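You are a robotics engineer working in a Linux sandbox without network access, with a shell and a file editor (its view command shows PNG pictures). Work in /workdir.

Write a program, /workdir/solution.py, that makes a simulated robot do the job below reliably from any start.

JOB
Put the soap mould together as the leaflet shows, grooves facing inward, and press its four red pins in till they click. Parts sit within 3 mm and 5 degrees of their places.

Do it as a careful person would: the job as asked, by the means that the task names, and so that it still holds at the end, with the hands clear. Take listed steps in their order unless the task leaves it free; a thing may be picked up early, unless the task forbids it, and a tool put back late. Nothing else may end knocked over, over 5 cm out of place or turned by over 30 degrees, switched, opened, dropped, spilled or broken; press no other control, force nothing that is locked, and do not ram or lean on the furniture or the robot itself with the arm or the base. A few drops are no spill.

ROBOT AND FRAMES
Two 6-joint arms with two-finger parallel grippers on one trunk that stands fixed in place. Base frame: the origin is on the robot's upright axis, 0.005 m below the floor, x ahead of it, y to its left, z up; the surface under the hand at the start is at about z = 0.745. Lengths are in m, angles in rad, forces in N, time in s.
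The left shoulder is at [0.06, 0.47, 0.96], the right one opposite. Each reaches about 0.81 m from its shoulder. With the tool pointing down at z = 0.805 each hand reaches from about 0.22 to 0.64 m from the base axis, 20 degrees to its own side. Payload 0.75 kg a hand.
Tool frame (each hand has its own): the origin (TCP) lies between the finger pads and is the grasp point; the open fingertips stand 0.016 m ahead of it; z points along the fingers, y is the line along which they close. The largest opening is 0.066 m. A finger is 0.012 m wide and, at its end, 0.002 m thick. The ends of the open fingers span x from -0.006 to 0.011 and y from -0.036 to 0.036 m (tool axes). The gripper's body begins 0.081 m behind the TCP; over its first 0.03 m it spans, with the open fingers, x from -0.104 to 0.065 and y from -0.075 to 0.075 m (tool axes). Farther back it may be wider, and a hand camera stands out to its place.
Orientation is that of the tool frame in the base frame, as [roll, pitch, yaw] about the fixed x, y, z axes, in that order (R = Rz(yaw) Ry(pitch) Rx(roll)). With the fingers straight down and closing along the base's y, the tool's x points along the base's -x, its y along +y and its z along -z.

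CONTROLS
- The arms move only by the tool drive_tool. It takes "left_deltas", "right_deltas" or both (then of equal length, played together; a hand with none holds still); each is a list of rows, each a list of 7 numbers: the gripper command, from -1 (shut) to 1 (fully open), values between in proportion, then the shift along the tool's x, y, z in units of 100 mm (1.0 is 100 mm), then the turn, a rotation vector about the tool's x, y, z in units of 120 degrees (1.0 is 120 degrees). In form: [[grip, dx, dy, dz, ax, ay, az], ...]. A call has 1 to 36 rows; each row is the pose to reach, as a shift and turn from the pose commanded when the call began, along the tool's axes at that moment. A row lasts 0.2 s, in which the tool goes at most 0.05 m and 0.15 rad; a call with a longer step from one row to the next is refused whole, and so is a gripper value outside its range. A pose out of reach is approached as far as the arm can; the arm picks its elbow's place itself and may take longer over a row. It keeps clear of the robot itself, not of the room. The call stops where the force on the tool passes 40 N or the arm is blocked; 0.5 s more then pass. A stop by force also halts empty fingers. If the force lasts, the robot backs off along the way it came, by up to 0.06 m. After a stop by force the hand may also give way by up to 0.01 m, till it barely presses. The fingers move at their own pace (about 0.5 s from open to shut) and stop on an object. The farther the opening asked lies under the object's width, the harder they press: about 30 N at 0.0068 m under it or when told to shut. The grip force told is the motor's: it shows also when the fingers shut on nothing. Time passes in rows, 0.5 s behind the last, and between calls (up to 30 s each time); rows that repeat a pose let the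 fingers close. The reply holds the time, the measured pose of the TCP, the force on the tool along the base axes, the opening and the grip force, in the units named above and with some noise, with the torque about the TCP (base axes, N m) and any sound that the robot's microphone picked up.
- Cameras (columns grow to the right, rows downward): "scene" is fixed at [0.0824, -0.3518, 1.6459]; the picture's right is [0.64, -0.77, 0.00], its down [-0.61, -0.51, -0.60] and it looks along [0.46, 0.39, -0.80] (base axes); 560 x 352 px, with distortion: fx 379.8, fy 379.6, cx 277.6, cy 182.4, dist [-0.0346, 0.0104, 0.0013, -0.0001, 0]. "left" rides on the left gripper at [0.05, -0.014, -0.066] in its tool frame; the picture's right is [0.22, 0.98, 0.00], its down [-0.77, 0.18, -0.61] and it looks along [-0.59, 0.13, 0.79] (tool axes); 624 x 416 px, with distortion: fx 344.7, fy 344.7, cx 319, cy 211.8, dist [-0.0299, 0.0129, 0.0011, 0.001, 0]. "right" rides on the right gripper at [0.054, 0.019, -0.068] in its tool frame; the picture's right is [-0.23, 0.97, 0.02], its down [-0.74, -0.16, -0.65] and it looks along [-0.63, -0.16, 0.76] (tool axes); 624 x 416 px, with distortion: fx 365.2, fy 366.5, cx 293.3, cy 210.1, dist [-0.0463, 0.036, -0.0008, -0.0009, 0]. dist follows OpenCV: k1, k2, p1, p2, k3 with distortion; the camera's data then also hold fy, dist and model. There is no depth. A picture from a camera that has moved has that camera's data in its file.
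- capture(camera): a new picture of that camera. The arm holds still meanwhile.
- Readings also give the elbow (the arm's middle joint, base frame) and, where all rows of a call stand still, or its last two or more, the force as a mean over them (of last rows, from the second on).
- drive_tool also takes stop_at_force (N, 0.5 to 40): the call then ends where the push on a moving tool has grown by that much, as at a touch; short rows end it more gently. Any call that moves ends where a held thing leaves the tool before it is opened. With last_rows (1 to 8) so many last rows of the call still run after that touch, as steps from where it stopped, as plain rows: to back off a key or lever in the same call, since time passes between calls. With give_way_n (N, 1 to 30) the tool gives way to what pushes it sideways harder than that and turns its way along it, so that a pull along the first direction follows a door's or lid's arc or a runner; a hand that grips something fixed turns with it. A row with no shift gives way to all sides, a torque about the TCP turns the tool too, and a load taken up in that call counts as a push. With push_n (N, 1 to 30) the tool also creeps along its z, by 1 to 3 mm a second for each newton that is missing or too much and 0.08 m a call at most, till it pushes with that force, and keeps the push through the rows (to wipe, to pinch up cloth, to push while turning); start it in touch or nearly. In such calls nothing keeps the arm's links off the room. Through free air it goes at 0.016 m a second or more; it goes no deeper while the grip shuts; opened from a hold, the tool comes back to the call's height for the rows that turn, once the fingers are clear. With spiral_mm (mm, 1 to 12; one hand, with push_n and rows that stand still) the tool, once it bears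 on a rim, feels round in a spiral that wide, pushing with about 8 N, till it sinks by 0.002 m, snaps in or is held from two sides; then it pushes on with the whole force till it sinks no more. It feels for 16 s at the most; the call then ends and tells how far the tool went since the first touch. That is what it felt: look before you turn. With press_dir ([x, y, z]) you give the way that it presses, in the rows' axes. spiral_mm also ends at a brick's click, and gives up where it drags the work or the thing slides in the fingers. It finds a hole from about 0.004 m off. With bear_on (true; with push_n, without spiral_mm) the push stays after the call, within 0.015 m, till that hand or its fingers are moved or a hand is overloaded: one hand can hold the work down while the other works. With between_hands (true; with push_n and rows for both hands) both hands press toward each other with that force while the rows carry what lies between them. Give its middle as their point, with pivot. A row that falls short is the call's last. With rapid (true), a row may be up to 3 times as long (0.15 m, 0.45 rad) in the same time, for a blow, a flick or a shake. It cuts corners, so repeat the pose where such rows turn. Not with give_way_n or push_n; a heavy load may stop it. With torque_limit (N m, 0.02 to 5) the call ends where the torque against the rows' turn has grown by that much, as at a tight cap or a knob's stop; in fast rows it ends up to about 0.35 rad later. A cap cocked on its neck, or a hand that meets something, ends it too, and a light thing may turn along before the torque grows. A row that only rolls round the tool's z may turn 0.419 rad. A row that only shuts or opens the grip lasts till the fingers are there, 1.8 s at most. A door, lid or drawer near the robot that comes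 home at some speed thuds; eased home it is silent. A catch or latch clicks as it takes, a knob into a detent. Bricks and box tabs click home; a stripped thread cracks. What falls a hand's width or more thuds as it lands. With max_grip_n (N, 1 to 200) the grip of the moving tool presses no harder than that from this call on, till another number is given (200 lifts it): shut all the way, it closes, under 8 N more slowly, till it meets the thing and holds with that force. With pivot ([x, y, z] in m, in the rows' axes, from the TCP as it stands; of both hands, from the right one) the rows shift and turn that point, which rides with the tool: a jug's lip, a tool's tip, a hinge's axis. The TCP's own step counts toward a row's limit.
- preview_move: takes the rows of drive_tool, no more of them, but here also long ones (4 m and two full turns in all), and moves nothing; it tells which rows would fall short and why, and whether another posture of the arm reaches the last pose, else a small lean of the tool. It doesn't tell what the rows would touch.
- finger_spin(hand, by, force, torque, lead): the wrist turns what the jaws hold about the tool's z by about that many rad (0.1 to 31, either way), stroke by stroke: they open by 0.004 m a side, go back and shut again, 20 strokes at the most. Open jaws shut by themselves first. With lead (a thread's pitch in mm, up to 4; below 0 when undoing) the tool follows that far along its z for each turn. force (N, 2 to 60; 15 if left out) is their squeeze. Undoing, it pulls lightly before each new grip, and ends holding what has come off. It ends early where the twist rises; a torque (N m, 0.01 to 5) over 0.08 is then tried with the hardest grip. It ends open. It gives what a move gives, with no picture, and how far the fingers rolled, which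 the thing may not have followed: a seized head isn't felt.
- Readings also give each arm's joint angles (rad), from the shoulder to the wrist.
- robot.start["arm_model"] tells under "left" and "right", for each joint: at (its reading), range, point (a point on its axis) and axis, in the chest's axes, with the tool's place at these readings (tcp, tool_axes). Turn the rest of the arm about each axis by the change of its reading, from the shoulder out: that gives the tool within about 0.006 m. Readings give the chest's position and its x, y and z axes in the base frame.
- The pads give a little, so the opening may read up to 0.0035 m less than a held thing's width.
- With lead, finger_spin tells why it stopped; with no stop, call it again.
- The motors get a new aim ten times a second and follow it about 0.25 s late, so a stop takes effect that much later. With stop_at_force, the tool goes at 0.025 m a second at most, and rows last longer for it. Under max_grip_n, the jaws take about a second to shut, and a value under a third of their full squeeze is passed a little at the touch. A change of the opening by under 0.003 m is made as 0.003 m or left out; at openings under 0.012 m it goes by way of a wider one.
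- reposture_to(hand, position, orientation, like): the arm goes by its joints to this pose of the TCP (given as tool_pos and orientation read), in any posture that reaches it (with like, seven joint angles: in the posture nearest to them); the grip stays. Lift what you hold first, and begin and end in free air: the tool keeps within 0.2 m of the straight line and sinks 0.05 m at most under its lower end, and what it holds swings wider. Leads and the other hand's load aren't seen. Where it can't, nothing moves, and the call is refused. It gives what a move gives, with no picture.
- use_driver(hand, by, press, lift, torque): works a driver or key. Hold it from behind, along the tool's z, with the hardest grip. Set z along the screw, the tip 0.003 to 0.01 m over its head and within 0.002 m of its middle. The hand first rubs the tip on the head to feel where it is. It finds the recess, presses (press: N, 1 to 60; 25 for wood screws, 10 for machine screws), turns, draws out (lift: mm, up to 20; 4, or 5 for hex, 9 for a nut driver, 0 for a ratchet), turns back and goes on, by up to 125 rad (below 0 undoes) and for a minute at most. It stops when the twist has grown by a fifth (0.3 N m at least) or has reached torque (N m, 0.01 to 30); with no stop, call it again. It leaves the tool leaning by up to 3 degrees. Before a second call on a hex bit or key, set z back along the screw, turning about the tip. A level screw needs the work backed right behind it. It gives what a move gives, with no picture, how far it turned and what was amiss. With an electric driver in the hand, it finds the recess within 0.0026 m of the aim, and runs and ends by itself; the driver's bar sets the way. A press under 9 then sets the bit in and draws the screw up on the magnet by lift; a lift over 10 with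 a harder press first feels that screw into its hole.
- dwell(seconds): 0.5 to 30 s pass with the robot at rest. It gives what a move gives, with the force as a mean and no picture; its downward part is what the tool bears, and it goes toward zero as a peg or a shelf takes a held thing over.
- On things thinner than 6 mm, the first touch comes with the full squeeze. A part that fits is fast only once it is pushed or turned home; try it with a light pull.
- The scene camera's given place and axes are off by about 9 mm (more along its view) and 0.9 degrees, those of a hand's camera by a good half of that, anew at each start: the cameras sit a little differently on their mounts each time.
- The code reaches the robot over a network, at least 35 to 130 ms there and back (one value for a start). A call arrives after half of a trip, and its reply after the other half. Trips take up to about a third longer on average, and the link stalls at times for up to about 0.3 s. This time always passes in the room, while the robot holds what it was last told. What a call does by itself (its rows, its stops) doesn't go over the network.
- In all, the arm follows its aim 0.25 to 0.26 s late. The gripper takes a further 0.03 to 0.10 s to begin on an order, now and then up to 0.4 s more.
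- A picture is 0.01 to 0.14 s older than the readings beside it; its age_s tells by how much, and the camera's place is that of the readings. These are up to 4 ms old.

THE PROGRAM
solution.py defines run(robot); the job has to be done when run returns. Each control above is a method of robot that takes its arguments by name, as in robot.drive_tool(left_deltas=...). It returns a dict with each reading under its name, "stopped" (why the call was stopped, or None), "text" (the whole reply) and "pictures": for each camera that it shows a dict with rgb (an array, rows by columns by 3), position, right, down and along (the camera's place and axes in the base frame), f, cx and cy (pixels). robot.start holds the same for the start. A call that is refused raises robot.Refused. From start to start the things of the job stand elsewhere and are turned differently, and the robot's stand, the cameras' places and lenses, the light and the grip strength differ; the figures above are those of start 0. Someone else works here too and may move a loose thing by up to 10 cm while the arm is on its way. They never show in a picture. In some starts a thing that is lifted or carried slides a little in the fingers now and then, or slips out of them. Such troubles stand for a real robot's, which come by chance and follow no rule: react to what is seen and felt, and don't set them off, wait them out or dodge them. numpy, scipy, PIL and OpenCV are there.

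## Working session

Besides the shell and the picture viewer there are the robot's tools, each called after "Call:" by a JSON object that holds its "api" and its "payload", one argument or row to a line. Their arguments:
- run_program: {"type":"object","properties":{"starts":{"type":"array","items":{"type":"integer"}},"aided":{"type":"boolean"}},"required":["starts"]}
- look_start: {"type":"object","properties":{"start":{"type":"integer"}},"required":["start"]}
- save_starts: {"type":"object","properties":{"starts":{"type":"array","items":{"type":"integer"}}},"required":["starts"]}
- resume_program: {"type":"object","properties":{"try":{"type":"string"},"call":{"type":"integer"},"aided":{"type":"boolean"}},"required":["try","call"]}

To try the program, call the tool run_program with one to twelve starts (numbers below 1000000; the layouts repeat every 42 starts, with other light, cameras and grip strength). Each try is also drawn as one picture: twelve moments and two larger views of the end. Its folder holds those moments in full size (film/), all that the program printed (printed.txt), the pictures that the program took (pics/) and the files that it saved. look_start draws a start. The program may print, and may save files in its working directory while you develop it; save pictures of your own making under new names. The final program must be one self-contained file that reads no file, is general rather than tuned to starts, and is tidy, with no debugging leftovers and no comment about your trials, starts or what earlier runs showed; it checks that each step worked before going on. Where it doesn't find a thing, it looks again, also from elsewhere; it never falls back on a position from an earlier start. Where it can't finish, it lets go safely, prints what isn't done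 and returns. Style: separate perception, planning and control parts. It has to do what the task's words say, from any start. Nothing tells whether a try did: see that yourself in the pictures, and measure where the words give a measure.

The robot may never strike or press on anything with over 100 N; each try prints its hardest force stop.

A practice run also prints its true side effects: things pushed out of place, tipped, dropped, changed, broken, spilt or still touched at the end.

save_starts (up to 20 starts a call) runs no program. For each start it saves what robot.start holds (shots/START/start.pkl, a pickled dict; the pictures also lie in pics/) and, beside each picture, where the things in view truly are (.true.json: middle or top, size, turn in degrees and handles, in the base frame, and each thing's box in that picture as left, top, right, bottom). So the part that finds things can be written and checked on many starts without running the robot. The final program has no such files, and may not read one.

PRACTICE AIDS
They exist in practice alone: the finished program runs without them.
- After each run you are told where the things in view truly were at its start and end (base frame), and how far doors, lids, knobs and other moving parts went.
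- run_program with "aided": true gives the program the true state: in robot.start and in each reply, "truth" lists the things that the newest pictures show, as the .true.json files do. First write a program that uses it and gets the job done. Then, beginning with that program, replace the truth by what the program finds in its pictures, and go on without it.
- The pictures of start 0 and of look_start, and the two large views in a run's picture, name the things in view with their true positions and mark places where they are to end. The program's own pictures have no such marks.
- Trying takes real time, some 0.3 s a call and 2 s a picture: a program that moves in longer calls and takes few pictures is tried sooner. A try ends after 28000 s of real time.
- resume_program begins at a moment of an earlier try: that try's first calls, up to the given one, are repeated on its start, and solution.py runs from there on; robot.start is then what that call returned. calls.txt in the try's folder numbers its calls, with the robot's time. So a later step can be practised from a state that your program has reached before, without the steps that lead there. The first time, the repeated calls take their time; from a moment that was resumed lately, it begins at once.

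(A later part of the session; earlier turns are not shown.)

```bash
cd /workdir && cat src/d_*.py src/e_*.py
```

```text
# ==================================================================================================
# Perception: fitting the models' edges to pictures
# ==================================================================================================

# Log colour to brightness, red against green, and yellow against blue.
OPPONENT = np.array([[1 / 3, 1 / 3, 1 / 3], [1.2, -1.2, 0], [0.5, 0.5, -1]], np.float32)
# Passes of a fit: how many pixels to search across each edge, and the shrinking match widths.
FINE = ((5, (2, 1.5, 1)), (3, (1, 0.8, 0.8)))
WIDE = ((12, (6, 5, 4, 3, 2)),) + FINE
CAMERA_SLACK = (0.6 * MM, 0.002)  # how far a calibrated camera may be from where it is reckoned

# How materials look: where each of the three tones, taken against the mat, fades in and out.
LOOKS = {"mat": ((-1.0, -0.6, 0.4, 0.7), (-0.7, -0.5, -0.16, -0.08), (-0.25, -0.15, 0.15, 0.3)),
         "wall": ((-0.4, 0.5, 8, 9), (-0.1, 0.0, 0.65, 0.85), (0.12, 0.25, 8, 9)),
         "white": ((-0.2, 0.7, 8, 9), (-0.2, -0.1, 0.12, 0.22), (-0.2, -0.1, 0.12, 0.22)),
         "blue": ((-0.8, 0.5, 8, 9), (-9, -8, -0.15, -0.05), (-9, -8, -0.17, -0.08)),
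         "block": ((-9, -8, 0.6, 0.9), (0.0, 0.1, 0.65, 0.85), (-0.1, 0.05, 0.6, 0.8)),
         "red": ((-1.6, -1.0, 8, 9), (0.55, 0.85, 8, 9), (-9, -8, 1.5, 2.0))}


def tone(rgb):
    return np.log(np.asarray(rgb, np.float32) + 12) @ OPPONENT.T


TONES = tone(list(COLOURS.values()))


def is_white(tones):
    return length(tones[..., 1:] - TONES[MATERIAL["white"], 1:]) < 0.01


def spread(position, angle):
    """Covariance of a twist that is equally unsure in all directions."""
    return np.diag([position ** 2] * 3 + [angle ** 2] * 3)


def flat_spread(position, yaw, height=0.05 * MM, tilt=1e-4):
    """Covariance of the twist of a thing that stands on a level surface."""
    return np.diag(np.square([position, position, height, tilt, tilt, yaw]))


def camera_pose(picture):
    axes = np.array([picture["right"], picture["down"], picture["along"]]).T
    return frame(Rotation.from_matrix(axes).as_matrix(), picture["position"])


class View:
    """A picture with its camera's pose and a mask of where the robot hides the table."""

    def __init__(self, picture, arms, arm=None):
        self.rgb = np.ascontiguousarray(picture["rgb"], np.uint8)
        self.focal = np.array([picture["f"], picture.get("fy", picture["f"])])
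        self.centre = np.array([picture["cx"], picture["cy"]])
        self.distortion = np.array(picture.get("dist", np.zeros(5)))
        self.arm, self.reckoned = arm, camera_pose(picture)
        self.postures = {each: (each.joints, each.opening) for each in arms}
        self.reckon()

    @property
    def joints(self):
        return self.postures[self.arm][0]

    def reckon(self):
        """Works out the camera's pose and the mask from the arms' present calibration."""
        self.pose = self.reckoned = self.arm.camera(self.joints) if self.arm else self.reckoned
        self.hidden = np.zeros(self.rgb.shape[:2], np.uint8)
        for arm, posture in self.postures.items():
            self.hide(arm, *posture)
        self.hidden = cv2.dilate(self.hidden, np.ones((7, 7), np.uint8))
        self.hidden[:2] = self.hidden[-2:] = self.hidden[:, :2] = self.hidden[:, -2:] = 1

    def hide(self, arm, joints, opening):
        tool, heights = arm.tool(joints), np.linspace(FINGER[0, 0], FINGER[-1, 0], 16)
        for finger in finger_points(opening, heights):
            pixels, depth = self.project(apply(tool, finger).reshape(4, -1, 3))
            for k in range(len(heights) - 1):
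                corners = pixels[:, k:k + 2][depth[:, k:k + 2] > 0.004]
                if len(corners) > 2:
                    hull = cv2.convexHull(np.round(corners).astype(np.int32))
                    cv2.fillConvexPoly(self.hidden, hull, 1)
                    cv2.polylines(self.hidden, [hull], True, 1, 7 if arm is self.arm else 1)
        if arm is not self.arm:
            centres, radii = arm.balls(joints, opening)
            body = apply(inverse(tool), centres)[:, 2] < -0.065
            for pixel, depth, radius in zip(*self.project(centres[body]), radii[body]):
                if depth > radius:
                    size = 1.1 * radius * self.focal[0] / depth
                    cv2.circle(self.hidden, (int(pixel[0]), int(pixel[1])), int(size), 1, -1)

    def pixels(self, local):
        """Where points given in the camera's frame fall in the picture."""
        depth = np.maximum(local[..., 2], 1e-3)
        x, y = local[..., 0] / depth, local[..., 1] / depth
        k1, k2, p1, p2, k3 = self.distortion
        r = np.minimum(x * x + y * y, 1.8)
        gain, near = 1 + r * (k1 + r * (k2 + r * k3)), r < 1.8
        bent = np.stack([x * gain + near * (2 * p1 * x * y + p2 * (r + 2 * x * x)),
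                         y * gain + near * (p1 * (r + 2 * y * y) + 2 * p2 * x * y)], -1)
        return bent * self.focal + self.centre

    def project(self, points):
        local = (points - self.pose[:3, 3]) @ self.pose[:3, :3]
        return self.pixels(local), local[..., 2]

    def shows(self, pixels):
        rows, columns = self.hidden.shape
        u = np.clip(pixels[..., 0] + 0.5, 0, columns - 1).astype(int)
        v = np.clip(pixels[..., 1] + 0.5, 0, rows - 1).astype(int)
        return self.hidden[v, u] == 0

    def colours(self, pixels):
        return cv2.remap(self.rgb, pixels.astype(np.float32), None, cv2.INTER_LINEAR,
                         borderMode=cv2.BORDER_REPLICATE).astype(np.float32)

    def likeness(self, material):
        """How much each pixel looks like a material, from 0 to 1."""
        tones = tone(cv2.GaussianBlur(self.rgb, (3, 3), 0.6))
        green = tones[::4, ::4][(tones[::4, ::4, 1] < -0.1) & (self.hidden[::4, ::4] == 0)]
        tones -= (np.median(green, 0) if len(green) > 200 else TONES[MATERIAL["mat"]]) * [1, 0, 0.6]
        fades = [np.interp(tones[..., k], bounds, (0, 1, 1, 0)) for k, bounds in enumerate(LOOKS[material])]
        return np.prod(fades, 0, np.float32)


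def cast_rays(eye, rays, parts):
    """How far each ray goes till it meets a part, and the tone expected there."""
    reach, tones = np.full(len(rays), np.inf), np.tile(TONES[MATERIAL["mat"]], (len(rays), 1))
    for part in parts:
        shape, axes = part.shape, part.pose[:3, :3]
        origin, local = (eye - part.pose[:3, 3]) @ axes / part.scale, rays @ axes / part.scale + 1e-12
        near = np.nonzero(box_entry(origin, local, shape.low, shape.high)[0] < reach)[0]
        if not len(near):
            continue
        entry, by_axis = box_entry(origin, local[near, None], shape.boxes[:, 0], shape.boxes[:, 1])
        first = np.nonzero(entry.min(1) < reach[near])[0]
        box, hit = entry[first].argmin(1), near[first]
        reach[hit], axis = entry[first, box], by_axis[first, box].argmax(1)
        level = origin[axis] + local[hit, axis] * reach[hit]
        recessed = (level > shape.low[axis] + 1e-4) & (level < shape.high[axis] - 1e-4)
        tones[hit] = TONES[shape.materials[box]]
        tones[hit, 0] -= (np.abs(axes[2, axis]) < 0.5) * (0.5 + 0.35 * recessed)
    return reach, tones


class Trace:
    """A part's visible edge samples in one view, with the picture's edges found across them."""

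    def __init__(self, view, part, scene, radius):
        self.view, self.part, self.radius = view, part, radius
        eye = view.pose[:3, 3]
        blockers = [p for p in scene if p is not part] + ([] if part.kind == "pin" else [part])
        rows = part.shape.outline(apply(inverse(part.pose), eye) / part.scale)
        points = apply(part.pose, rows[:, :3] * part.scale)
        pixels, depth = view.project(points)
        tangents, rays = rows[:, 3:6] @ part.pose[:3, :3].T, unit(points - eye)
        across = np.cross(tangents, rays)
        keep = np.nonzero(view.shows(pixels) & (depth > 0.02) & (length(across) > 0.25))[0]
        if len(keep):
            keep = keep[cast_rays(eye, rays[keep], blockers)[0] > length(points[keep] - eye) - 0.6 * MM]
        self.count = len(keep)
        if not self.count:
            return
        rows, points, rays, across = rows[keep], points[keep], rays[keep], across[keep]
        aside = unit(across) * 1.5 / view.focal[0]
        left, right = np.split(cast_rays(eye, np.r_[rays + aside, rays - aside], blockers)[1], 2)
        paint = rows[:, 7].astype(int)
        left[paint != UNPAINTED] = TONES[paint[paint != UNPAINTED]]
        self.local, self.origin = rows[:, :3], pixels[keep]
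        self.weight = rows[:, 6] * length(across) * (length(left - right) > 0.05)
        self.weight[is_white(left) & is_white(right)] *= 0.5
        along = unit(view.project(points + 1e-4 * tangents[keep])[0] - self.origin)
        coarseness = np.maximum(part.shape.softness * view.focal[0] / depth[keep, None], 1)
        self.normal = along[:, ::-1] * [1, -1] / coarseness
        self.find_edges(along * coarseness, left[:, None], right[:, None])

    def find_edges(self, along, left, right):
        """Rates colour steps across each sample by how well they agree with the expected step."""
        steps = span(self.radius + 2, 0.5)
        line = self.origin[:, None] + along[:, None, ::-1] * [1, -1] * steps[:, None]
        profile = sum(self.view.colours(line + k * along[:, None]) for k in (-0.8, 0, 0.8)) / 3
        after, before = (profile[:, 4:] + profile[:, 3:-1]) / 2, (profile[:, :-4] + profile[:, 1:-3]) / 2
        change = (2 * (after - before) / (after + before + 24)) @ OPPONENT.T
        size = length(change) + 1e-6
        expected, least = left - right, 0.0
        if self.part.kind == "pin":  # it is glossy, and may show against anything
            expected, least = (left - tone(before)) * [0.25, 1, 1], 0.25
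        agreement = np.clip(((change * unit(expected)).sum(2) / size - 0.1) / 0.6, least, 1)
        response = agreement * size ** 2 / (size ** 2 + 0.01) * self.view.shows(line[:, 2:-2])
        self.response = response[:, 1:-1]
        slope = length(after - before)
        a, b, c = slope[:, :-2], slope[:, 1:-1], slope[:, 2:]
        peak = (b > a) & (b >= c)
        place = np.where(peak, steps[3:-3] + 0.25 * (a - c) / np.minimum(a - 2 * b + c, -1e-6), 999)
        best = np.argsort(-self.response * peak, axis=1)[:, :4]
        self.strength = np.take_along_axis(self.response * peak, best, 1)
        self.place = np.take_along_axis(place, best, 1)

    def match(self, width):
        """Pairs each sample with an edge; gives the misses in pixels and how much each counts."""
        view = self.view
        self.points = apply(self.part.pose, self.local * self.part.scale)
        pixels, depth = view.project(self.points)
        misses = ((pixels - self.origin) * self.normal).sum(1)[:, None] - self.place
        belief = self.strength * np.exp(-0.5 * np.minimum((misses / width) ** 2, 60))
        best = np.arange(self.count), belief.argmax(1)
        slant = (self.points - view.pose[:3, 3]) @ view.pose[:3, :2] / depth[:, None]
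        pull = np.c_[self.normal, -(self.normal * slant).sum(1)] * (view.focal[0] / depth)[:, None]
        self.pull = pull @ view.pose[:3, :3].T
        return misses[best], self.weight * belief[best] ** 2 / (belief.sum(1) + 0.05)

    def slopes(self, pivot):
        """How the last misses change when the part moves by a twist about the pivot."""
        return np.c_[self.pull, np.cross(self.points - pivot, self.pull)]


def trace_all(views, parts, scene, radius):
    traces = (Trace(view, part, scene, radius) for view in views for part in parts)
    return [trace for trace in traces if trace.count]


@dataclass
class Fit:
    """How well the pictures bear out a fit."""
    traces: list
    information: np.ndarray  # from the pictures alone, on the twists of the groups, then the views

    def evidence(self, *parts, width=1.0):
        """The weight of the edge samples that were found, and of all that should show."""
        traces = [t for t in self.traces if not parts or t.part in parts]
        return sum(t.match(width)[1].sum() for t in traces), sum(t.weight.sum() for t in traces)

    def quality(self, *parts):
        found, expected = self.evidence(*parts)
        return found / (expected + 15)


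def fit(views, scene, groups=(), fixed=(), passes=FINE, slack=CAMERA_SLACK):
    """Adjusts the views' poses and those of some groups of parts until the edges agree.

    A group is a list of parts that move as one, with the covariance of its first part's twist.
    The fixed parts only serve to place the cameras; the scene's parts may hide others.
    """
    slot = {part: k for k, (parts, _) in enumerate(groups) for part in parts}
    movers = [parts[0] for parts, _ in groups] + list(views)
    homes = [parts[0].pose for parts, _ in groups] + [view.reckoned for view in views]
    priors = np.linalg.inv([covariance for _, covariance in groups] + [spread(*slack)] * len(views))
    blocks = np.arange(6 * len(movers)).reshape(-1, 6)
    for radius, widths in passes:
        traces = trace_all(views, [*slot, *fixed], scene, radius)
        for width in widths:
            normal, push = np.zeros((blocks.size, blocks.size)), np.zeros(blocks.size)
            for trace in traces:
                miss, weight = trace.match(width)
                slopes, block = -trace.slopes(trace.view.pose[:3, 3]), blocks[movers.index(trace.view)]
                if trace.part in slot:
                    k = slot[trace.part]
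                    slopes, block = np.c_[slopes, trace.slopes(movers[k].pose[:3, 3])], np.r_[block, blocks[k]]
                weighted = slopes.T * weight / width ** 2
                normal[np.ix_(block, block)] += weighted @ slopes
                push[block] -= weighted @ miss
            information = normal.copy()
            strays = offset(np.array([mover.pose for mover in movers]), np.array(homes))
            for block, prior, stray in zip(blocks, priors, strays):
                normal[np.ix_(block, block)] += prior
                push[block] -= prior @ stray
            twists = np.linalg.solve(normal, push).reshape(-1, 6)
            for (parts, _), twist in zip(groups, twists):
                move_together(parts, nudge(parts[0].pose, twist))
            for view, twist in zip(views, twists[len(groups):]):
                view.pose = nudge(view.pose, twist)
    return Fit(traces, information)


def move_together(parts, pose):
    """Gives the first part this pose, and carries the others along."""
    motion = pose @ inverse(parts[0].pose)
    for part in parts[1:]:
        part.pose = motion @ part.pose
    parts[0].pose = pose


def best_twist(views, parts, scene, twists, pivot, radius, blur=2):
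    """Of many small twists of some parts about a pivot, the one that lays most edges on edges."""
    traces = trace_all(views, parts, scene, radius)
    if not traces:
        return np.zeros(6)
    for trace in traces:
        trace.match(1.0)
    slopes = np.concatenate([trace.slopes(pivot) for trace in traces])
< truncated lines 289-345 >
...    start, size = corners.min(0), np.ptp(corners, axis=0).astype(int)
            turned = cv2.warpAffine(layer, np.c_[spin, -start], tuple(size))

            def mean(size_x, size_y, x=0.0, y=0.0):
                box = tuple(int(side / self.step / 2) * 2 + 1 for side in (size_x, size_y))
                return np.roll(cv2.blur(turned, box), (-round(y / self.step), -round(x / self.step)), (0, 1))

            score = template(mean)
            for _ in range(min(count, 6)):
                _, best, _, (u, v) = cv2.minMaxLoc(score)
                x, y = ((u, v) + start) @ spin * self.step + self.corner
                finds.append((best, shift(x, y, self.height) @ turn("z", yaw)))
                along, across = int(0.1 / self.step), int(spacing / self.step)
                score[max(v - across, 0):v + across + 1, max(u - along, 0):u + along] = -np.inf
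        kept = []
        for score, pose in sorted(finds, key=lambda find: -find[0]):
            apart = (inverse(other) @ pose for _, other in kept)
            if len(kept) < count and not any(abs(d[0, 3]) < 0.1 and abs(d[1, 3]) < spacing
                                             and abs(d[1, 0]) < 0.25 for d in apart):
                kept.append((score, pose))
        return kept


def find_base(views, table):
    """The base's rough pose: a white rectangle in a wooden border."""
    (board_x, board_y, height), (liner_x, liner_y, _) = np.array([BOARD, LINER]) * MM

    def template(mean):
        inside, scores = mean(0.85 * liner_x, 0.85 * liner_y), []
        for sign in (-1, 1):
            for border in (mean(0.025, liner_y, x=sign * (board_x + liner_x) / 4),
                           mean(liner_x, 0.025, y=sign * (board_y + liner_y) / 4)):
                step = border - inside
                scores.append(np.minimum(step[..., 1] + step[..., 2], 3 * step[..., 1]))
                scores.append(0.5 - step[..., 0])
        return np.min(scores, 0) + 0.5 * np.mean(scores[::2], 0) - 2 * length(inside[..., 1:])

    top = TopView(table + height, 0.004, WORKSPACE * [1, 0.6])
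    layer = top.blend(views, lambda view: tone(view.rgb))
    score, pose = top.scan(layer, template, np.arange(-180, 0, 3) * DEG)[0]
    note("base", score, pose[:3, 3] / MM)  #DBG
    return Part("base", shift(z=-height) @ pose, 1.0) if score > 0.5 else None


def sight_base(view, base, reach):
    """Places a camera by the base alone; gives the weights of its twist, or None if it fails."""
    steps = span(reach, 0.008)
    spins = grid(steps, steps, span(0.6 * reach, 0.025))
    twists = np.array([np.r_[0, 0, depth, spin] for depth in span(0.1 * reach, 0.016) for spin in spins])
    twists = (twists.reshape(-1, 3) @ view.pose[:3, :3].T).reshape(-1, 6)
    radius = int(1.3 * reach * view.focal[0])
    view.pose = nudge(view.pose, -best_twist([view], [base], [base], twists, view.pose[:3, 3], radius, 4))
    result = fit([view], [base], fixed=[base], passes=WIDE, slack=(0.01, 0.04))
    view.quality = result.quality()  #DBG
    if result.quality() < 0.45:
        return None
    covariance = np.linalg.inv(0.1 * result.information + np.eye(6)) + spread(0.25 * MM, 0.001)
    return np.linalg.cholesky(np.linalg.inv(covariance)).T


def adjust_arms(arms, base, sightings):
    """Fits the arms' errors and the base's pose and scale to the sightings; gives their misfits."""
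    views, weights = zip(*sightings)
    seen = inverse(base.pose) @ np.array([view.pose for view in views])
    seen[:, :3, 3] /= base.scale
    joints, home, trust = np.array([view.joints for view in views]), base.pose, np.ones((len(views), 1))
    spreads = np.r_[np.tile(ERROR_SPREAD, len(arms)), 0.1, 0.1, 0.1, 0.3, 0.04]

    def misfits(values):
        *errors, x, y, z, yaw, growth = values * spreads
        base.pose, base.scale = nudge(home, (x, y, z, 0, 0, yaw)), 1 + growth
        reckoned = np.empty_like(seen)
        for arm, own in zip(arms, np.reshape(errors, (len(arms), -1))):
            arm.set_errors(own)
            taken = [view.arm is arm for view in views]
            reckoned[taken] = arm.camera(joints[taken])
        measured = base.pose @ frame(seen[:, :3, :3], seen[:, :3, 3] * base.scale)
        return np.einsum("nij,nj->ni", weights, offset(reckoned, measured))

    values = np.concatenate([arm.errors for arm in arms] + [[0, 0, 0, 0, base.scale - 1]]) / spreads
    for tolerance in (100, 30, 10, 5, 4, 4):
        values = least_squares(lambda v: np.r_[(trust * misfits(v)).ravel(), v], values, max_nfev=4).x
        misfit = length(misfits(values))
        trust = (1 + (misfit[:, None] / tolerance) ** 2) ** -0.5
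    return misfit


def calibrate(arms, base, views):
    """Calibrates the arms on pictures of the bare base; gives the views that bear it out."""
    agreeing = []
    for reach in (0.15, 0.05, 0.01):
        for view in views:
            view.reckon()
        sightings = [(view, sight_base(view, base, reach)) for view in views]
        sightings = [(view, weights) for view, weights in sightings if weights is not None]
        if sightings:
            misfit = adjust_arms(arms, base, sightings)
            agreeing = [view for (view, _), miss in zip(sightings, misfit) if miss < 6]
            note("cal", len(views), len(sightings), len(agreeing), np.median(misfit), base.scale)  #DBG
    for view in views:
        view.reckon()
    return agreeing


def find_outline(views, table):
    """The outline of the mat that covers the table."""
    top = TopView(table, 0.005, WORKSPACE + [[-0.1, 0], [0.1, 0]])
    mat = cv2.morphologyEx(np.uint8(top.likeness(views, "mat") > 0.5), cv2.MORPH_OPEN, np.ones((5, 5)))
    patches = cv2.connectedComponents(cv2.dilate(mat, np.ones((7, 7))))[1] * mat
    large = np.bincount(patches.ravel())[patches] > 1500
    return cv2.convexHull(top.points[(mat > 0) & large][:, :2].astype(np.float32))


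def find_fence(outline):
    """The table's right end, along which the room's wall runs, as an outward normal and a distance."""
    normals = turn("z", np.arange(-115, -64) * DEG)[:, :3, 0]
    distances = (outline.reshape(-1, 2) @ normals[:, :2].T).max(0)
    nearest = np.argmin(distances - normals @ [0.5, -0.3, 0])
    return normals[nearest], max(distances[nearest], normals[nearest] @ [0.3, -0.57, 0])


def find_leaflet(views, bench):
    """The leaflet, by its foot: a long line behind the base with white beyond it and none before."""
    def template(mean):
        return np.minimum(*[mean(0.18, 0.02, x, 0.012) - mean(0.18, 0.02, x, -0.012) for x in (-0.1, 0.1)])

    top = TopView(bench.table, 0.005, WORKSPACE + [[0.3, 0], [0.1, 0]])
    layer = top.likeness(views, "white") * (bench.base.distance(top.points) > 0.005)
    score, pose = top.scan(layer, template, np.arange(-130, -49, 2.5) * DEG)[0]
    note("leaflet", score)  #DBG
    foot = pose if score > 0.15 else bench.base.pose @ shift(y=0.14)
    return Part("leaflet", foot @ turn("x", -LEAFLET_LEAN) @ shift(y=LEAFLET[1] / 2 * MM), 1.0)


def closest_views(views, part, count):
    """The views that show most of a part."""
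    points = apply(part.pose, part.balls()[:, :3])
    worth = [(view.shows(pixels) * (depth > 0.03) / length(points - view.pose[:3, 3])).mean()
             for view in views for pixels, depth in [view.project(points)]]
    return [views[k] for k in np.argsort(worth)[::-1][:count] if worth[k] > 0]


def try_pose(views, parts, scene, covariance, twists=None):
    """Fits a guess at the pose of some parts, leaving the views as they are; gives its quality."""
    poses, pose = [view.pose for view in views], parts[0].pose
    if twists is not None:
        move_together(parts, nudge(pose, best_twist(views, parts, scene, twists, pose[:3, 3], 24)))
    quality = fit(views, scene, [(parts, covariance)]).quality()
    for view, pose in zip(views, poses):
        view.pose = pose
    return quality


def sliding_twists(pose, along, across, yaw):
    """Level twists of a pose: all combinations of some steps along it, across it and round it."""
    steps = grid(along, across, [0], [0], [0], yaw)
    steps[:, :2] = steps[:, :2] @ turn("z", yaw_of(pose))[:2, :2].T
    return steps


def lacking(bench, kind):
    return len(SEATS.get(kind, [None])) - sum(part.kind == kind for part in bench.parts)


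def adopt(bench, guesses, least):
    """Takes on the best of some (quality, part) guesses, as far as they are lacking and have room."""
    note("guesses", guesses[0][1].kind if guesses else "", np.sort([q for q, _ in guesses])[::-1][:12] * 100)  #DBG
    for quality, part in sorted(guesses, key=lambda guess: -guess[0]):
        solids = [other for other in bench.resting if other.kind not in ("holder", "leaflet")]
        overlap, part.quality = -0.4 * min(part.size.min(), 0.012), quality
        if quality > least and lacking(bench, part.kind) and min(map(part.gap_to, solids)) > overlap:
            bench.parts.append(part)


def guess_bars(views, bench, kind, floor=0.0, rolls=(0,)):
    """Guesses at walls, dividers or the block, resting on a floor and rolled about their length."""
    count = lacking(bench, kind)
    if not count:
        return []
    scale, shape = bench.base.scale, SHAPES[kind]
    centring = shift(z=-shape.high[2] * scale / 2)
    size_x, size_y, size_z = np.abs(apply(turn("x", rolls[0]), shape.high - shape.low)) * scale

    def template(mean):
        flanks = [mean(size_x, 0.004, y=sign * (size_y / 2 + 0.004)) for sign in (-1, 1)]
        ends = [mean(0.016, size_y, x=sign * (size_x / 2 + 0.012)) for sign in (-1, 1)]
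        return mean(size_x, 0.8 * size_y) - 0.4 * sum(flanks) - 0.1 * sum(ends)

    top = TopView(bench.table + floor + size_z, 0.002)
    layer = top.likeness(views, list(COLOURS)[shape.materials[0]]) * top.vacant(bench)
    layer *= bench.base.distance(top.points - [0, 0, size_z - 0.004]) > 0.003
    layer[~top.on_table(bench)] = 0.5  # so that the table's border doesn't pass for a bar
    guesses = []
    for score, pose in top.scan(layer, template, np.arange(0, 180, 1.5) * DEG, count + 6):
        near = closest_views(views, Part(kind, pose @ centring @ centring, scale), 5)
        twists = sliding_twists(pose, span(0.016, 0.002), span(0.003, 0.001), span(1.2 * DEG, 0.4 * DEG))
        for slide in (0, -0.03, 0.03) if score > 0.15 and near else ():
            parts = [Part(kind, pose @ shift(slide, 0, -size_z / 2) @ turn("z", flip) @ turn("x", roll) @ centring, scale)
                     for roll in rolls for flip in ((0, np.pi) if "wall" in kind else (0,))]
            qualities = [try_pose(near, [part], bench.parts, part_spread(part), twists) for part in parts]
            guesses += zip(qualities, parts)
            if max(qualities) > 0.6:
                break
    return guesses


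def part_spread(part):
    """How unsure the pose of a part is that has just been found, or was left alone for a while."""
    if part.kind == "pin":
        lying = abs(part.pose[2, 2] - PIN_SLOPE) < 0.02
        return flat_spread(0.004, 0.15, 0.3 * MM if lying else 1 * MM, 0.004 if lying else 0.05)
    return flat_spread(0.003, 0.02, 0.3 * MM, 0.01 if "divider" in part.kind else 0.002)


def find_heads(views, bench, heights, count):
    """The reddest small spots at some heights over the table."""
    tops, heads = [TopView(bench.table + height, 0.004) for height in heights], []
    layers = [top.likeness(views, "red") for top in tops]
    redness = np.array([(cv2.GaussianBlur(layer, (0, 0), 1.3) - cv2.GaussianBlur(layer, (0, 0), 5))
                        * top.vacant(bench) * top.on_table(bench) for top, layer in zip(tops, layers)])
    points = np.array([top.points for top in tops])
    while len(heads) < count and redness.max() > 0.2:
        heads.append(points.reshape(-1, 3)[redness.argmax()])
        apart = points - heads[-1]
        redness[length(apart[..., :2]) < 0.016 + 0.3 * np.abs(apart[..., 2])] = 0
    return heads


def guess_shafts(views, bench, head, slopes):
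    """(quality, pin) pairs for a head, with the shaft in the directions that fit best."""
    scale = bench.base.scale
    to_point = shift(z=(HEAD_LENGTH / 2 - PIN_LENGTH) * MM * scale)
    pins = [Part("pin", shift(*head) @ turn("z", yaw) @ turn("y", np.pi / 2 - slope) @ to_point, scale)
            for yaw, slope in grid(np.arange(0, 360, 8) * DEG, slopes)]
    near = closest_views(views, pins[0], 4)
    pins.sort(key=lambda pin: -edge_mark(near, pin))
    doubt = spread(0.003, 0.1) if len(slopes) > 1 else part_spread(pins[0])
    return [(try_pose(near, [pin], bench.parts, doubt) - 0.05 * (len(slopes) > 1), pin) for pin in pins[:3]]


def guess_pins(views, bench):
    """Guesses at pins that lie flat on the table, or lean on something, or lie on it."""
    count, guesses = lacking(bench, "pin"), []
    for head in find_heads(views, bench, [HEAD_RADIUS * MM * bench.base.scale], 2 * count):
        guesses += guess_shafts(views, bench, head, [PIN_SLOPE])
    for head in find_heads(views, bench, np.arange(10, 80, 10) * MM, 2 * count):
        steepest = np.arcsin(min((head[2] - bench.table) / (PIN_LENGTH - HEAD_LENGTH / 2) / MM, 1))
        if steepest > 0.25:
            guesses += guess_shafts(views, bench, head, np.linspace(0, steepest, int(steepest / 0.3) + 2))
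    return guesses


def edge_mark(views, part, scene=()):
    """A quick rating of how well a part's outline lies near edges in the pictures."""
    traces = trace_all(views, [part], scene, 4)
    return sum(trace.match(2.5)[1].sum() for trace in traces) / (sum(t.weight.sum() for t in traces) + 30)


def place_holder(views, bench):
    """The holder, which stands crosswise under the middles of the upright dividers, if there are any."""
    dividers = [part for part in bench.loose if "divider" in part.kind and part.pose[2, 2] > 0.9]
    if not dividers:
        return []
    x, y, _ = np.mean([part.middle for part in dividers], 0)
    pose = shift(x, y, bench.table) @ turn("z", yaw_of(dividers[0].pose) + np.pi / 2)
    holders = [Part("holder", pose @ shift(slide), bench.base.scale)
               for slide in span(0.014 * (6 - len(dividers)), 0.014)]
    return [max(holders, key=lambda holder: edge_mark(closest_views(views, holder, 4), holder, dividers))]


def find_stock(views, bench):
    """Finds all the loose things anew: first those that stand as they should, then any that lie."""
    bench.parts = [part for part in bench.parts if part not in bench.loose]
    review_mould(views, bench)
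    walls, dividers = ("long wall", "short wall"), ("long divider", "short divider")

    def seek(kinds, floor=0.0, rolls=(0,)):
        adopt(bench, [guess for kind in kinds for guess in guess_bars(views, bench, kind, floor, rolls)], 0.35)

    seek(walls)
    seek(dividers, floor=HOLDER_FLOOR * MM)
    bench.parts += place_holder(views, bench)
    seek(["block"], rolls=(0, np.pi / 2))
    seek(walls + dividers, rolls=(np.pi / 2, -np.pi / 2))
    seek(walls, rolls=(np.pi,))
    adopt(bench, guess_pins(views, bench), 0.3)
```

```bash
cd /workdir && awk '($1>=236 && $1<=254) || ($1>=300 && $1<=331)' runs/030_start3/notes.txt | grep -v "shift\|settle\|turn" | cut -c1-150; echo; awk '($1>=300 && $1<=400)' runs/030_start5/notes.txt | grep " AT\|CAUGHT\|mould" | cut -c1-150
```

```text
 236  370.7   guide -2.800 [-1.2 0.5 -2.0 -0.8 1.4 3.2] 0.236
 238  370.7  load 0.754 0.754 [0.0 0.1 0.3 -4.1 2.2 -0.9] 14.700
 238  370.7   mould 0.774 [-0.1 0.0 -0.4] [1.1 0.5 1.1 -1.6] [0.2 -1.5 0.2 -0.1]
 238  370.7  AT 42.314 [-1.2 0.6 -2.2 -0.9 1.5 3.0] push 0.236 
 239  371.9   guide 2.200 [-1.1 0.2 -2.4 -0.8 1.0 2.8] -1.918
 240  372.7   guide 2.200 [-0.6 -0.6 -2.4 -0.3 -0.1 2.4] -2.326
 241  373.8   guide -2.800 [-0.8 0.7 -6.4 -0.5 1.5 -1.0] -1.230
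 242  374.6   guide -2.800 [0.2 -1.2 -8.8 0.5 -0.2 -3.8] -3.812
 244  374.6  load 0.738 0.738 [0.2 -0.0 0.1 -5.3 2.2 -0.2] 14.700
 244  374.6   mould 0.765 [-0.1 0.1 0.1] [0.6 0.4 0.6 -1.7] [0.5 -1.5 0.5 -0.1]
 244  374.6  AT 42.314 [-0.2 -0.6 -8.7 0.3 0.2 -3.5] push -3.812 
 244  374.6 THROUGH short wall 1 41.800 [0.0 0.0] attempt 0
 245  375.8   guide 2.200 [0.1 1.0 13.3 0.0 0.2 8.8] -2.314
 246  376.8   guide 2.200 [1.0 0.7 7.7 0.9 -0.6 2.8] -0.461
 247  377.6   guide 2.200 [1.2 0.3 7.6 1.1 -0.8 2.8] 0.917
 248  378.5   guide 2.200 [0.4 -0.6 6.4 0.3 -0.9 2.1] 0.464
 249  379.3   guide 2.200 [-0.2 -0.2 7.2 -0.2 -0.3 2.8] 1.302
 254  383.6   seated short wall 1 [73.8 17.5 12.7 18.7 13.5 15.0 16.6 36.5 19.3 34.0 19.8 69.2 40.2 18.5 16.3 29.3 17.5]
 254  383.6   mould 0.730 [-0.1 0.3 2.1] [5.1 -1.7 5.0 -2.4] [0.3 -0.2 0.3 -1.4] [1.9 -1.3 1.9 -0.1]
 254  383.6 PLACED short wall 1 False [5.1 -1.7 21.4 5.0 -2.4 21.7 5.0 -1.8 21.6]
 254  383.6 CHECKPOINT step2
 254  383.6  STUCK overhang [4.8 -5.4] across [2.6 -0.2] sunk [-0.9 -1.0] splay [0.2 0.4]
 254  383.6  COAX [5.1 -4.8 -3.1 2.1 -5.1 0.8 -0.3 -0.7] short wall [-1.0 0.0 0.0] 6.251
 254  383.6  push plan 0.334 0 [0.5 0.1 -0.8] [0.8 0.4 0.5]
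 300  454.1   guide 5.000 [1.9 -3.8 11.9 -0.4 -1.7 7.3] 0.189
 301  455.0   guide 5.000 [2.9 -3.1 11.1 0.6 -1.7 5.1] 0.031
 303  455.0  load 0.622 0.622 [-0.1 -0.4 0.5 -4.5 -3.1 -2.2] 14.700
 303  455.0   mould 0.791 [-0.2 0.0 0.5] [0.1 -1.7 0.1 -2.8] [-1.7 -0.3 -1.7 -1.0] [1.9 -0.8 1.9 0.1]
 303  455.0  AT 42.314 [2.9 -3.7 11.2 0.8 -2.4 5.1] push 0.031 
 304  456.1   guide 2.200 [2.8 -0.8 9.7 0.6 0.6 3.6] -0.588
 305  456.8   guide 2.200 [2.1 -0.9 9.7 -0.0 0.4 3.1] -0.867
 306  458.0   guide -2.800 [3.4 -0.7 5.4 1.3 0.6 1.2] 0.390
 307  459.0   guide -2.800 [3.5 -1.2 2.4 1.5 0.4 -0.8] 1.270
 308  459.7   guide -2.800 [2.5 -1.4 0.6 0.4 0.2 -2.9] 1.051
 310  459.7  load 0.644 0.644 [0.0 0.1 -0.4 2.8 -0.2 0.5] 14.700
 310  459.7   mould 0.800 [-0.2 0.0 1.0] [0.1 -1.7 0.1 -2.8] [-1.8 -0.1 -1.8 -1.1] [2.1 -0.6 2.1 0.0]
 310  459.7  AT 42.314 [2.4 -1.4 0.5 0.4 -0.3 -3.3] push 1.051 
 311  461.1   guide 5.000 [-2.8 -1.5 1.4 -4.9 -1.4 -6.5] 0.015
 313  461.1  load 0.599 0.599 [0.0 -0.1 0.5 -1.0 4.3 -3.3] 14.700
 313  461.1   mould 0.791 [0.1 -0.1 -0.2] [0.1 -1.7 0.1 -2.8] [-1.9 -0.1 -1.9 -1.1] [1.8 -0.5 1.8 0.0]
 313  461.1  AT 42.314 [-2.9 -1.8 1.8 -5.0 -0.9 -7.1] push 0.015 
 314  462.4   guide 2.200 [0.5 -0.1 3.0 -1.6 1.3 -3.5] -0.479
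 315  463.1   guide 2.200 [1.3 -0.1 3.1 -0.7 1.5 -2.8] 0.697
 316  464.1   guide 2.200 [0.2 -0.5 3.3 -1.8 1.0 -3.4] -0.320
 317  465.2   guide -2.800 [-2.3 0.3 -3.8 -4.3 1.5 -9.9] -0.677
 319  465.2  load 0.660 0.660 [-0.2 0.1 -0.6 1.1 -2.0 0.5] 14.700
 319  465.2   mould 0.787 [-0.5 0.2 2.4] [0.1 -1.7 0.1 -2.8] [-2.0 0.2 -2.0 -1.4] [2.8 -1.1 2.8 -0.2]
 319  465.2  AT 42.314 [-2.1 0.3 -3.8 -4.8 0.3 -9.8] push -0.677 
 319  465.2 THROUGH short wall 0 41.800 [0.0 0.0] attempt 0
 320  466.7   guide 2.200 [-1.4 3.3 13.3 -1.5 5.1 8.6] 0.004
 321  467.6   guide 2.200 [-0.2 1.5 8.9 -0.3 4.2 4.3] -0.273
 322  468.4   guide 2.200 [-0.9 0.7 6.7 -1.0 3.8 1.5] 1.829
 323  469.2   guide 2.200 [-0.8 0.7 6.6 -0.9 3.7 1.4] 1.244
 324  469.9   guide 2.200 [-0.8 0.7 6.6 -0.9 3.8 1.4] 1.564
 325  470.7   guide 2.200 [-0.7 0.7 6.6 -0.8 3.7 1.4] 0.130
 326  471.4   guide 2.200 [-0.7 0.7 6.6 -0.8 3.7 1.4] 1.287
 331  475.7   seated short wall 0 [67.8 13.6 23.4 32.7 16.9 18.3 14.7 27.2 22.9 27.7 25.7 63.7 28.7 13.3 23.6 29.7 14.1]
 331  475.7   mould 0.749 [0.0 0.3 0.9] [0.1 -1.7 0.1 -2.8] [-5.3 -1.0 -5.4 4.0] [-1.7 0.2 -1.7 -1.2] [3.3 -2.2 3.3 -0.3]
 331  475.7 PLACED short wall 0 False [-5.3 -1.0 20.9 -5.4 4.0 21.1 -5.4 1.4 21.0]
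 331  475.7 CHECKPOINT step3
 331  475.7  STUCK overhang [4.3 -7.5] across [2.0 -0.4] sunk [0.0 -0.6] splay [1.0 2.3]
 331  475.7  COAX [5.9 -4.3 -2.5 1.5 -5.9 2.6 -0.1 -0.9] short wall [1.0 0.0 0.0] 6.574
 331  475.7  push plan 0.453 1 [0.5 0.0 -0.8] [0.7 0.5 0.5]

 301  444.2   mould 0.719 [-0.1 -0.2 -0.1] [-0.7 -0.1 -0.7 -0.8] [1.2 -2.3 1.2 -0.8] [-0.9 -0.8 -0.9 -0.9]
 301  444.2  AT 42.760 [4.3 1.9 11.3 1.1 -0.5 4.8] push 0.674 
 313  453.3   mould 0.697 [-0.0 -0.1 -0.3] [-1.1 -0.1 -1.1 -0.8] [1.3 -2.3 1.3 -0.8] [-0.9 -0.8 -0.9 -0.9]
 313  453.3  AT 42.760 [2.7 1.1 0.9 -0.3 2.3 0.2] push -3.194 
 313  453.3 CAUGHT short wall 0 41.800 [0.0 1.0] [1.0 1.0]
 318  457.4   mould 0.748 [-0.0 -0.3 0.5] [-1.2 -0.0 -1.2 -1.0] [1.1 -2.4 1.1 -1.1] [-1.0 -0.8 -1.0 -0.9]
 318  457.4  AT 42.760 [3.8 0.3 30.0 0.5 0.8 26.7] push 0.462 
 325  462.6   mould 0.713 [-0.1 -0.2 0.1] [-1.3 0.0 -1.3 -1.0] [1.1 -2.3 1.1 -1.0] [-1.0 -0.8 -1.0 -0.9]
 325  462.6  AT 42.760 [4.5 -2.4 9.6 1.1 -3.2 3.5] push 0.122 
 330  465.6   mould 0.728 [-0.1 0.0 0.2] [-1.4 -0.0 -1.4 -1.1] [1.1 -2.2 1.1 -0.9] [-1.0 -0.8 -1.0 -0.9]
 330  465.6  AT 42.760 [3.8 2.3 3.5 0.4 0.5 -3.1] push 1.028 
 340  473.1   mould 0.712 [-0.1 0.2 0.9] [-1.5 0.1 -1.5 -1.1] [1.6 -2.0 1.6 -1.1] [-1.0 -0.8 -1.0 -0.9]
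 340  473.1  AT 42.760 [1.0 1.9 0.8 -2.5 -0.0 -11.1] push -0.066 
 340  473.1 CAUGHT short wall 0 41.800 [1.0 0.0] [1.0 0.0]
 348  480.6   mould 0.751 [-0.0 0.2 -2.3] [-1.4 0.0 -1.4 -0.8] [1.9 -1.3 1.9 -1.7] [-1.1 -0.8 -1.1 -0.9]
 348  480.6  AT 42.760 [2.2 -0.6 29.2 -0.0 -2.0 24.2] push -0.417 
 355  485.3   mould 0.746 [0.0 -0.1 1.3] [-1.5 0.1 -1.5 -0.8] [2.0 -1.0 2.0 -1.6] [-1.1 -0.8 -1.1 -0.9]
 355  485.3  AT 42.760 [1.8 2.4 11.0 -0.2 0.3 5.7] push -0.761 
 362  490.3   mould 0.715 [-0.0 -0.1 0.4] [-1.5 0.1 -1.5 -0.9] [1.9 -1.4 1.9 -1.8] [-1.1 -0.8 -1.1 -0.9]
 362  490.3  AT 42.760 [2.7 3.2 3.6 0.4 1.6 0.2] push 2.549 
 362  490.3 CAUGHT short wall 0 41.800 [0.0 1.0] [1.0 1.0]
 367  494.7   mould 0.758 [-0.0 -0.1 -0.1] [-1.5 0.2 -1.5 -0.8] [1.9 -1.1 1.9 -1.6] [-1.2 -0.8 -1.2 -0.9]
 367  494.7  AT 42.760 [1.6 1.0 30.0 -0.4 2.5 27.2] push 0.169 
 374  500.4   mould 0.733 [0.0 -0.1 0.3] [-1.5 0.2 -1.5 -0.8] [1.8 -0.9 1.8 -1.6] [-1.2 -0.8 -1.2 -0.9]
 374  500.4  AT 42.760 [2.7 1.3 10.3 0.9 1.4 7.0] push 0.256 
 378  502.7   mould 0.728 [-0.1 0.0 0.1] [-1.5 0.3 -1.5 -0.9] [1.8 -0.8 1.8 -1.6] [-1.2 -0.8 -1.2 -0.9]
 378  502.7  AT 42.760 [2.5 -0.1 0.9 0.7 0.0 -2.1] push 0.015 
 385  507.1   mould 0.699 [0.1 -0.1 -0.2] [-1.5 0.3 -1.5 -0.9] [1.5 -0.3 1.5 -1.5] [-1.2 -0.8 -1.2 -0.9]
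 385  507.1  AT 42.760 [-0.0 0.1 -1.9 -1.3 0.7 -6.6] push 0.688 
 388  508.3   mould 0.709 [-0.0 0.0 0.3] [-1.5 0.4 -1.5 -1.0] [1.4 -0.0 1.4 -1.5] [-1.2 -0.8 -1.2 -0.9]
 388  508.3  AT 42.760 [0.3 -0.1 -5.2 -0.9 0.6 -9.7] push -0.053 
 400  519.3   mould 0.694 [0.1 -0.3 -0.7] [-1.3 0.8 -1.3 -1.5] [-6.2 -0.8 -6.2 1.4] [0.7 -1.6 0.7 -1.6] [-1.1 -0.8 -1.1 -0.9]
```

```bash
cd /workdir && ls && wc -l src/* && df -h . | tail -1 && ls runs | tail -30
```

```text
dev
pics
runs
shots
solution.py
src
src_029
start0
tmp
tools
   113 src/a_geometry.py
   128 src/b_robot.py
   352 src/c_parts.py
   296 src/d_vision.py
   334 src/e_finding.py
   168 src/f_tracking.py
   176 src/g_planning.py
   502 src/h_routes.py
   230 src/i_driver.py
   429 src/j_skills.py
   189 src/k_job.py
  2917 total
/dev/vda        252G   28G   54G  35% /
026_start4
026_start5
026_start9
027_start5
028_start1
028_start11
028_start13
028_start15
028_start17
028_start3
028_start4
028_start9
029_start10
029_start12
029_start16
029_start18
029_start19
029_start2
029_start3
029_start5
029_start57
029_start6
029_start7
029_start8
030_start10
030_start18
030_start2
030_start3
030_start5
030_start7
```

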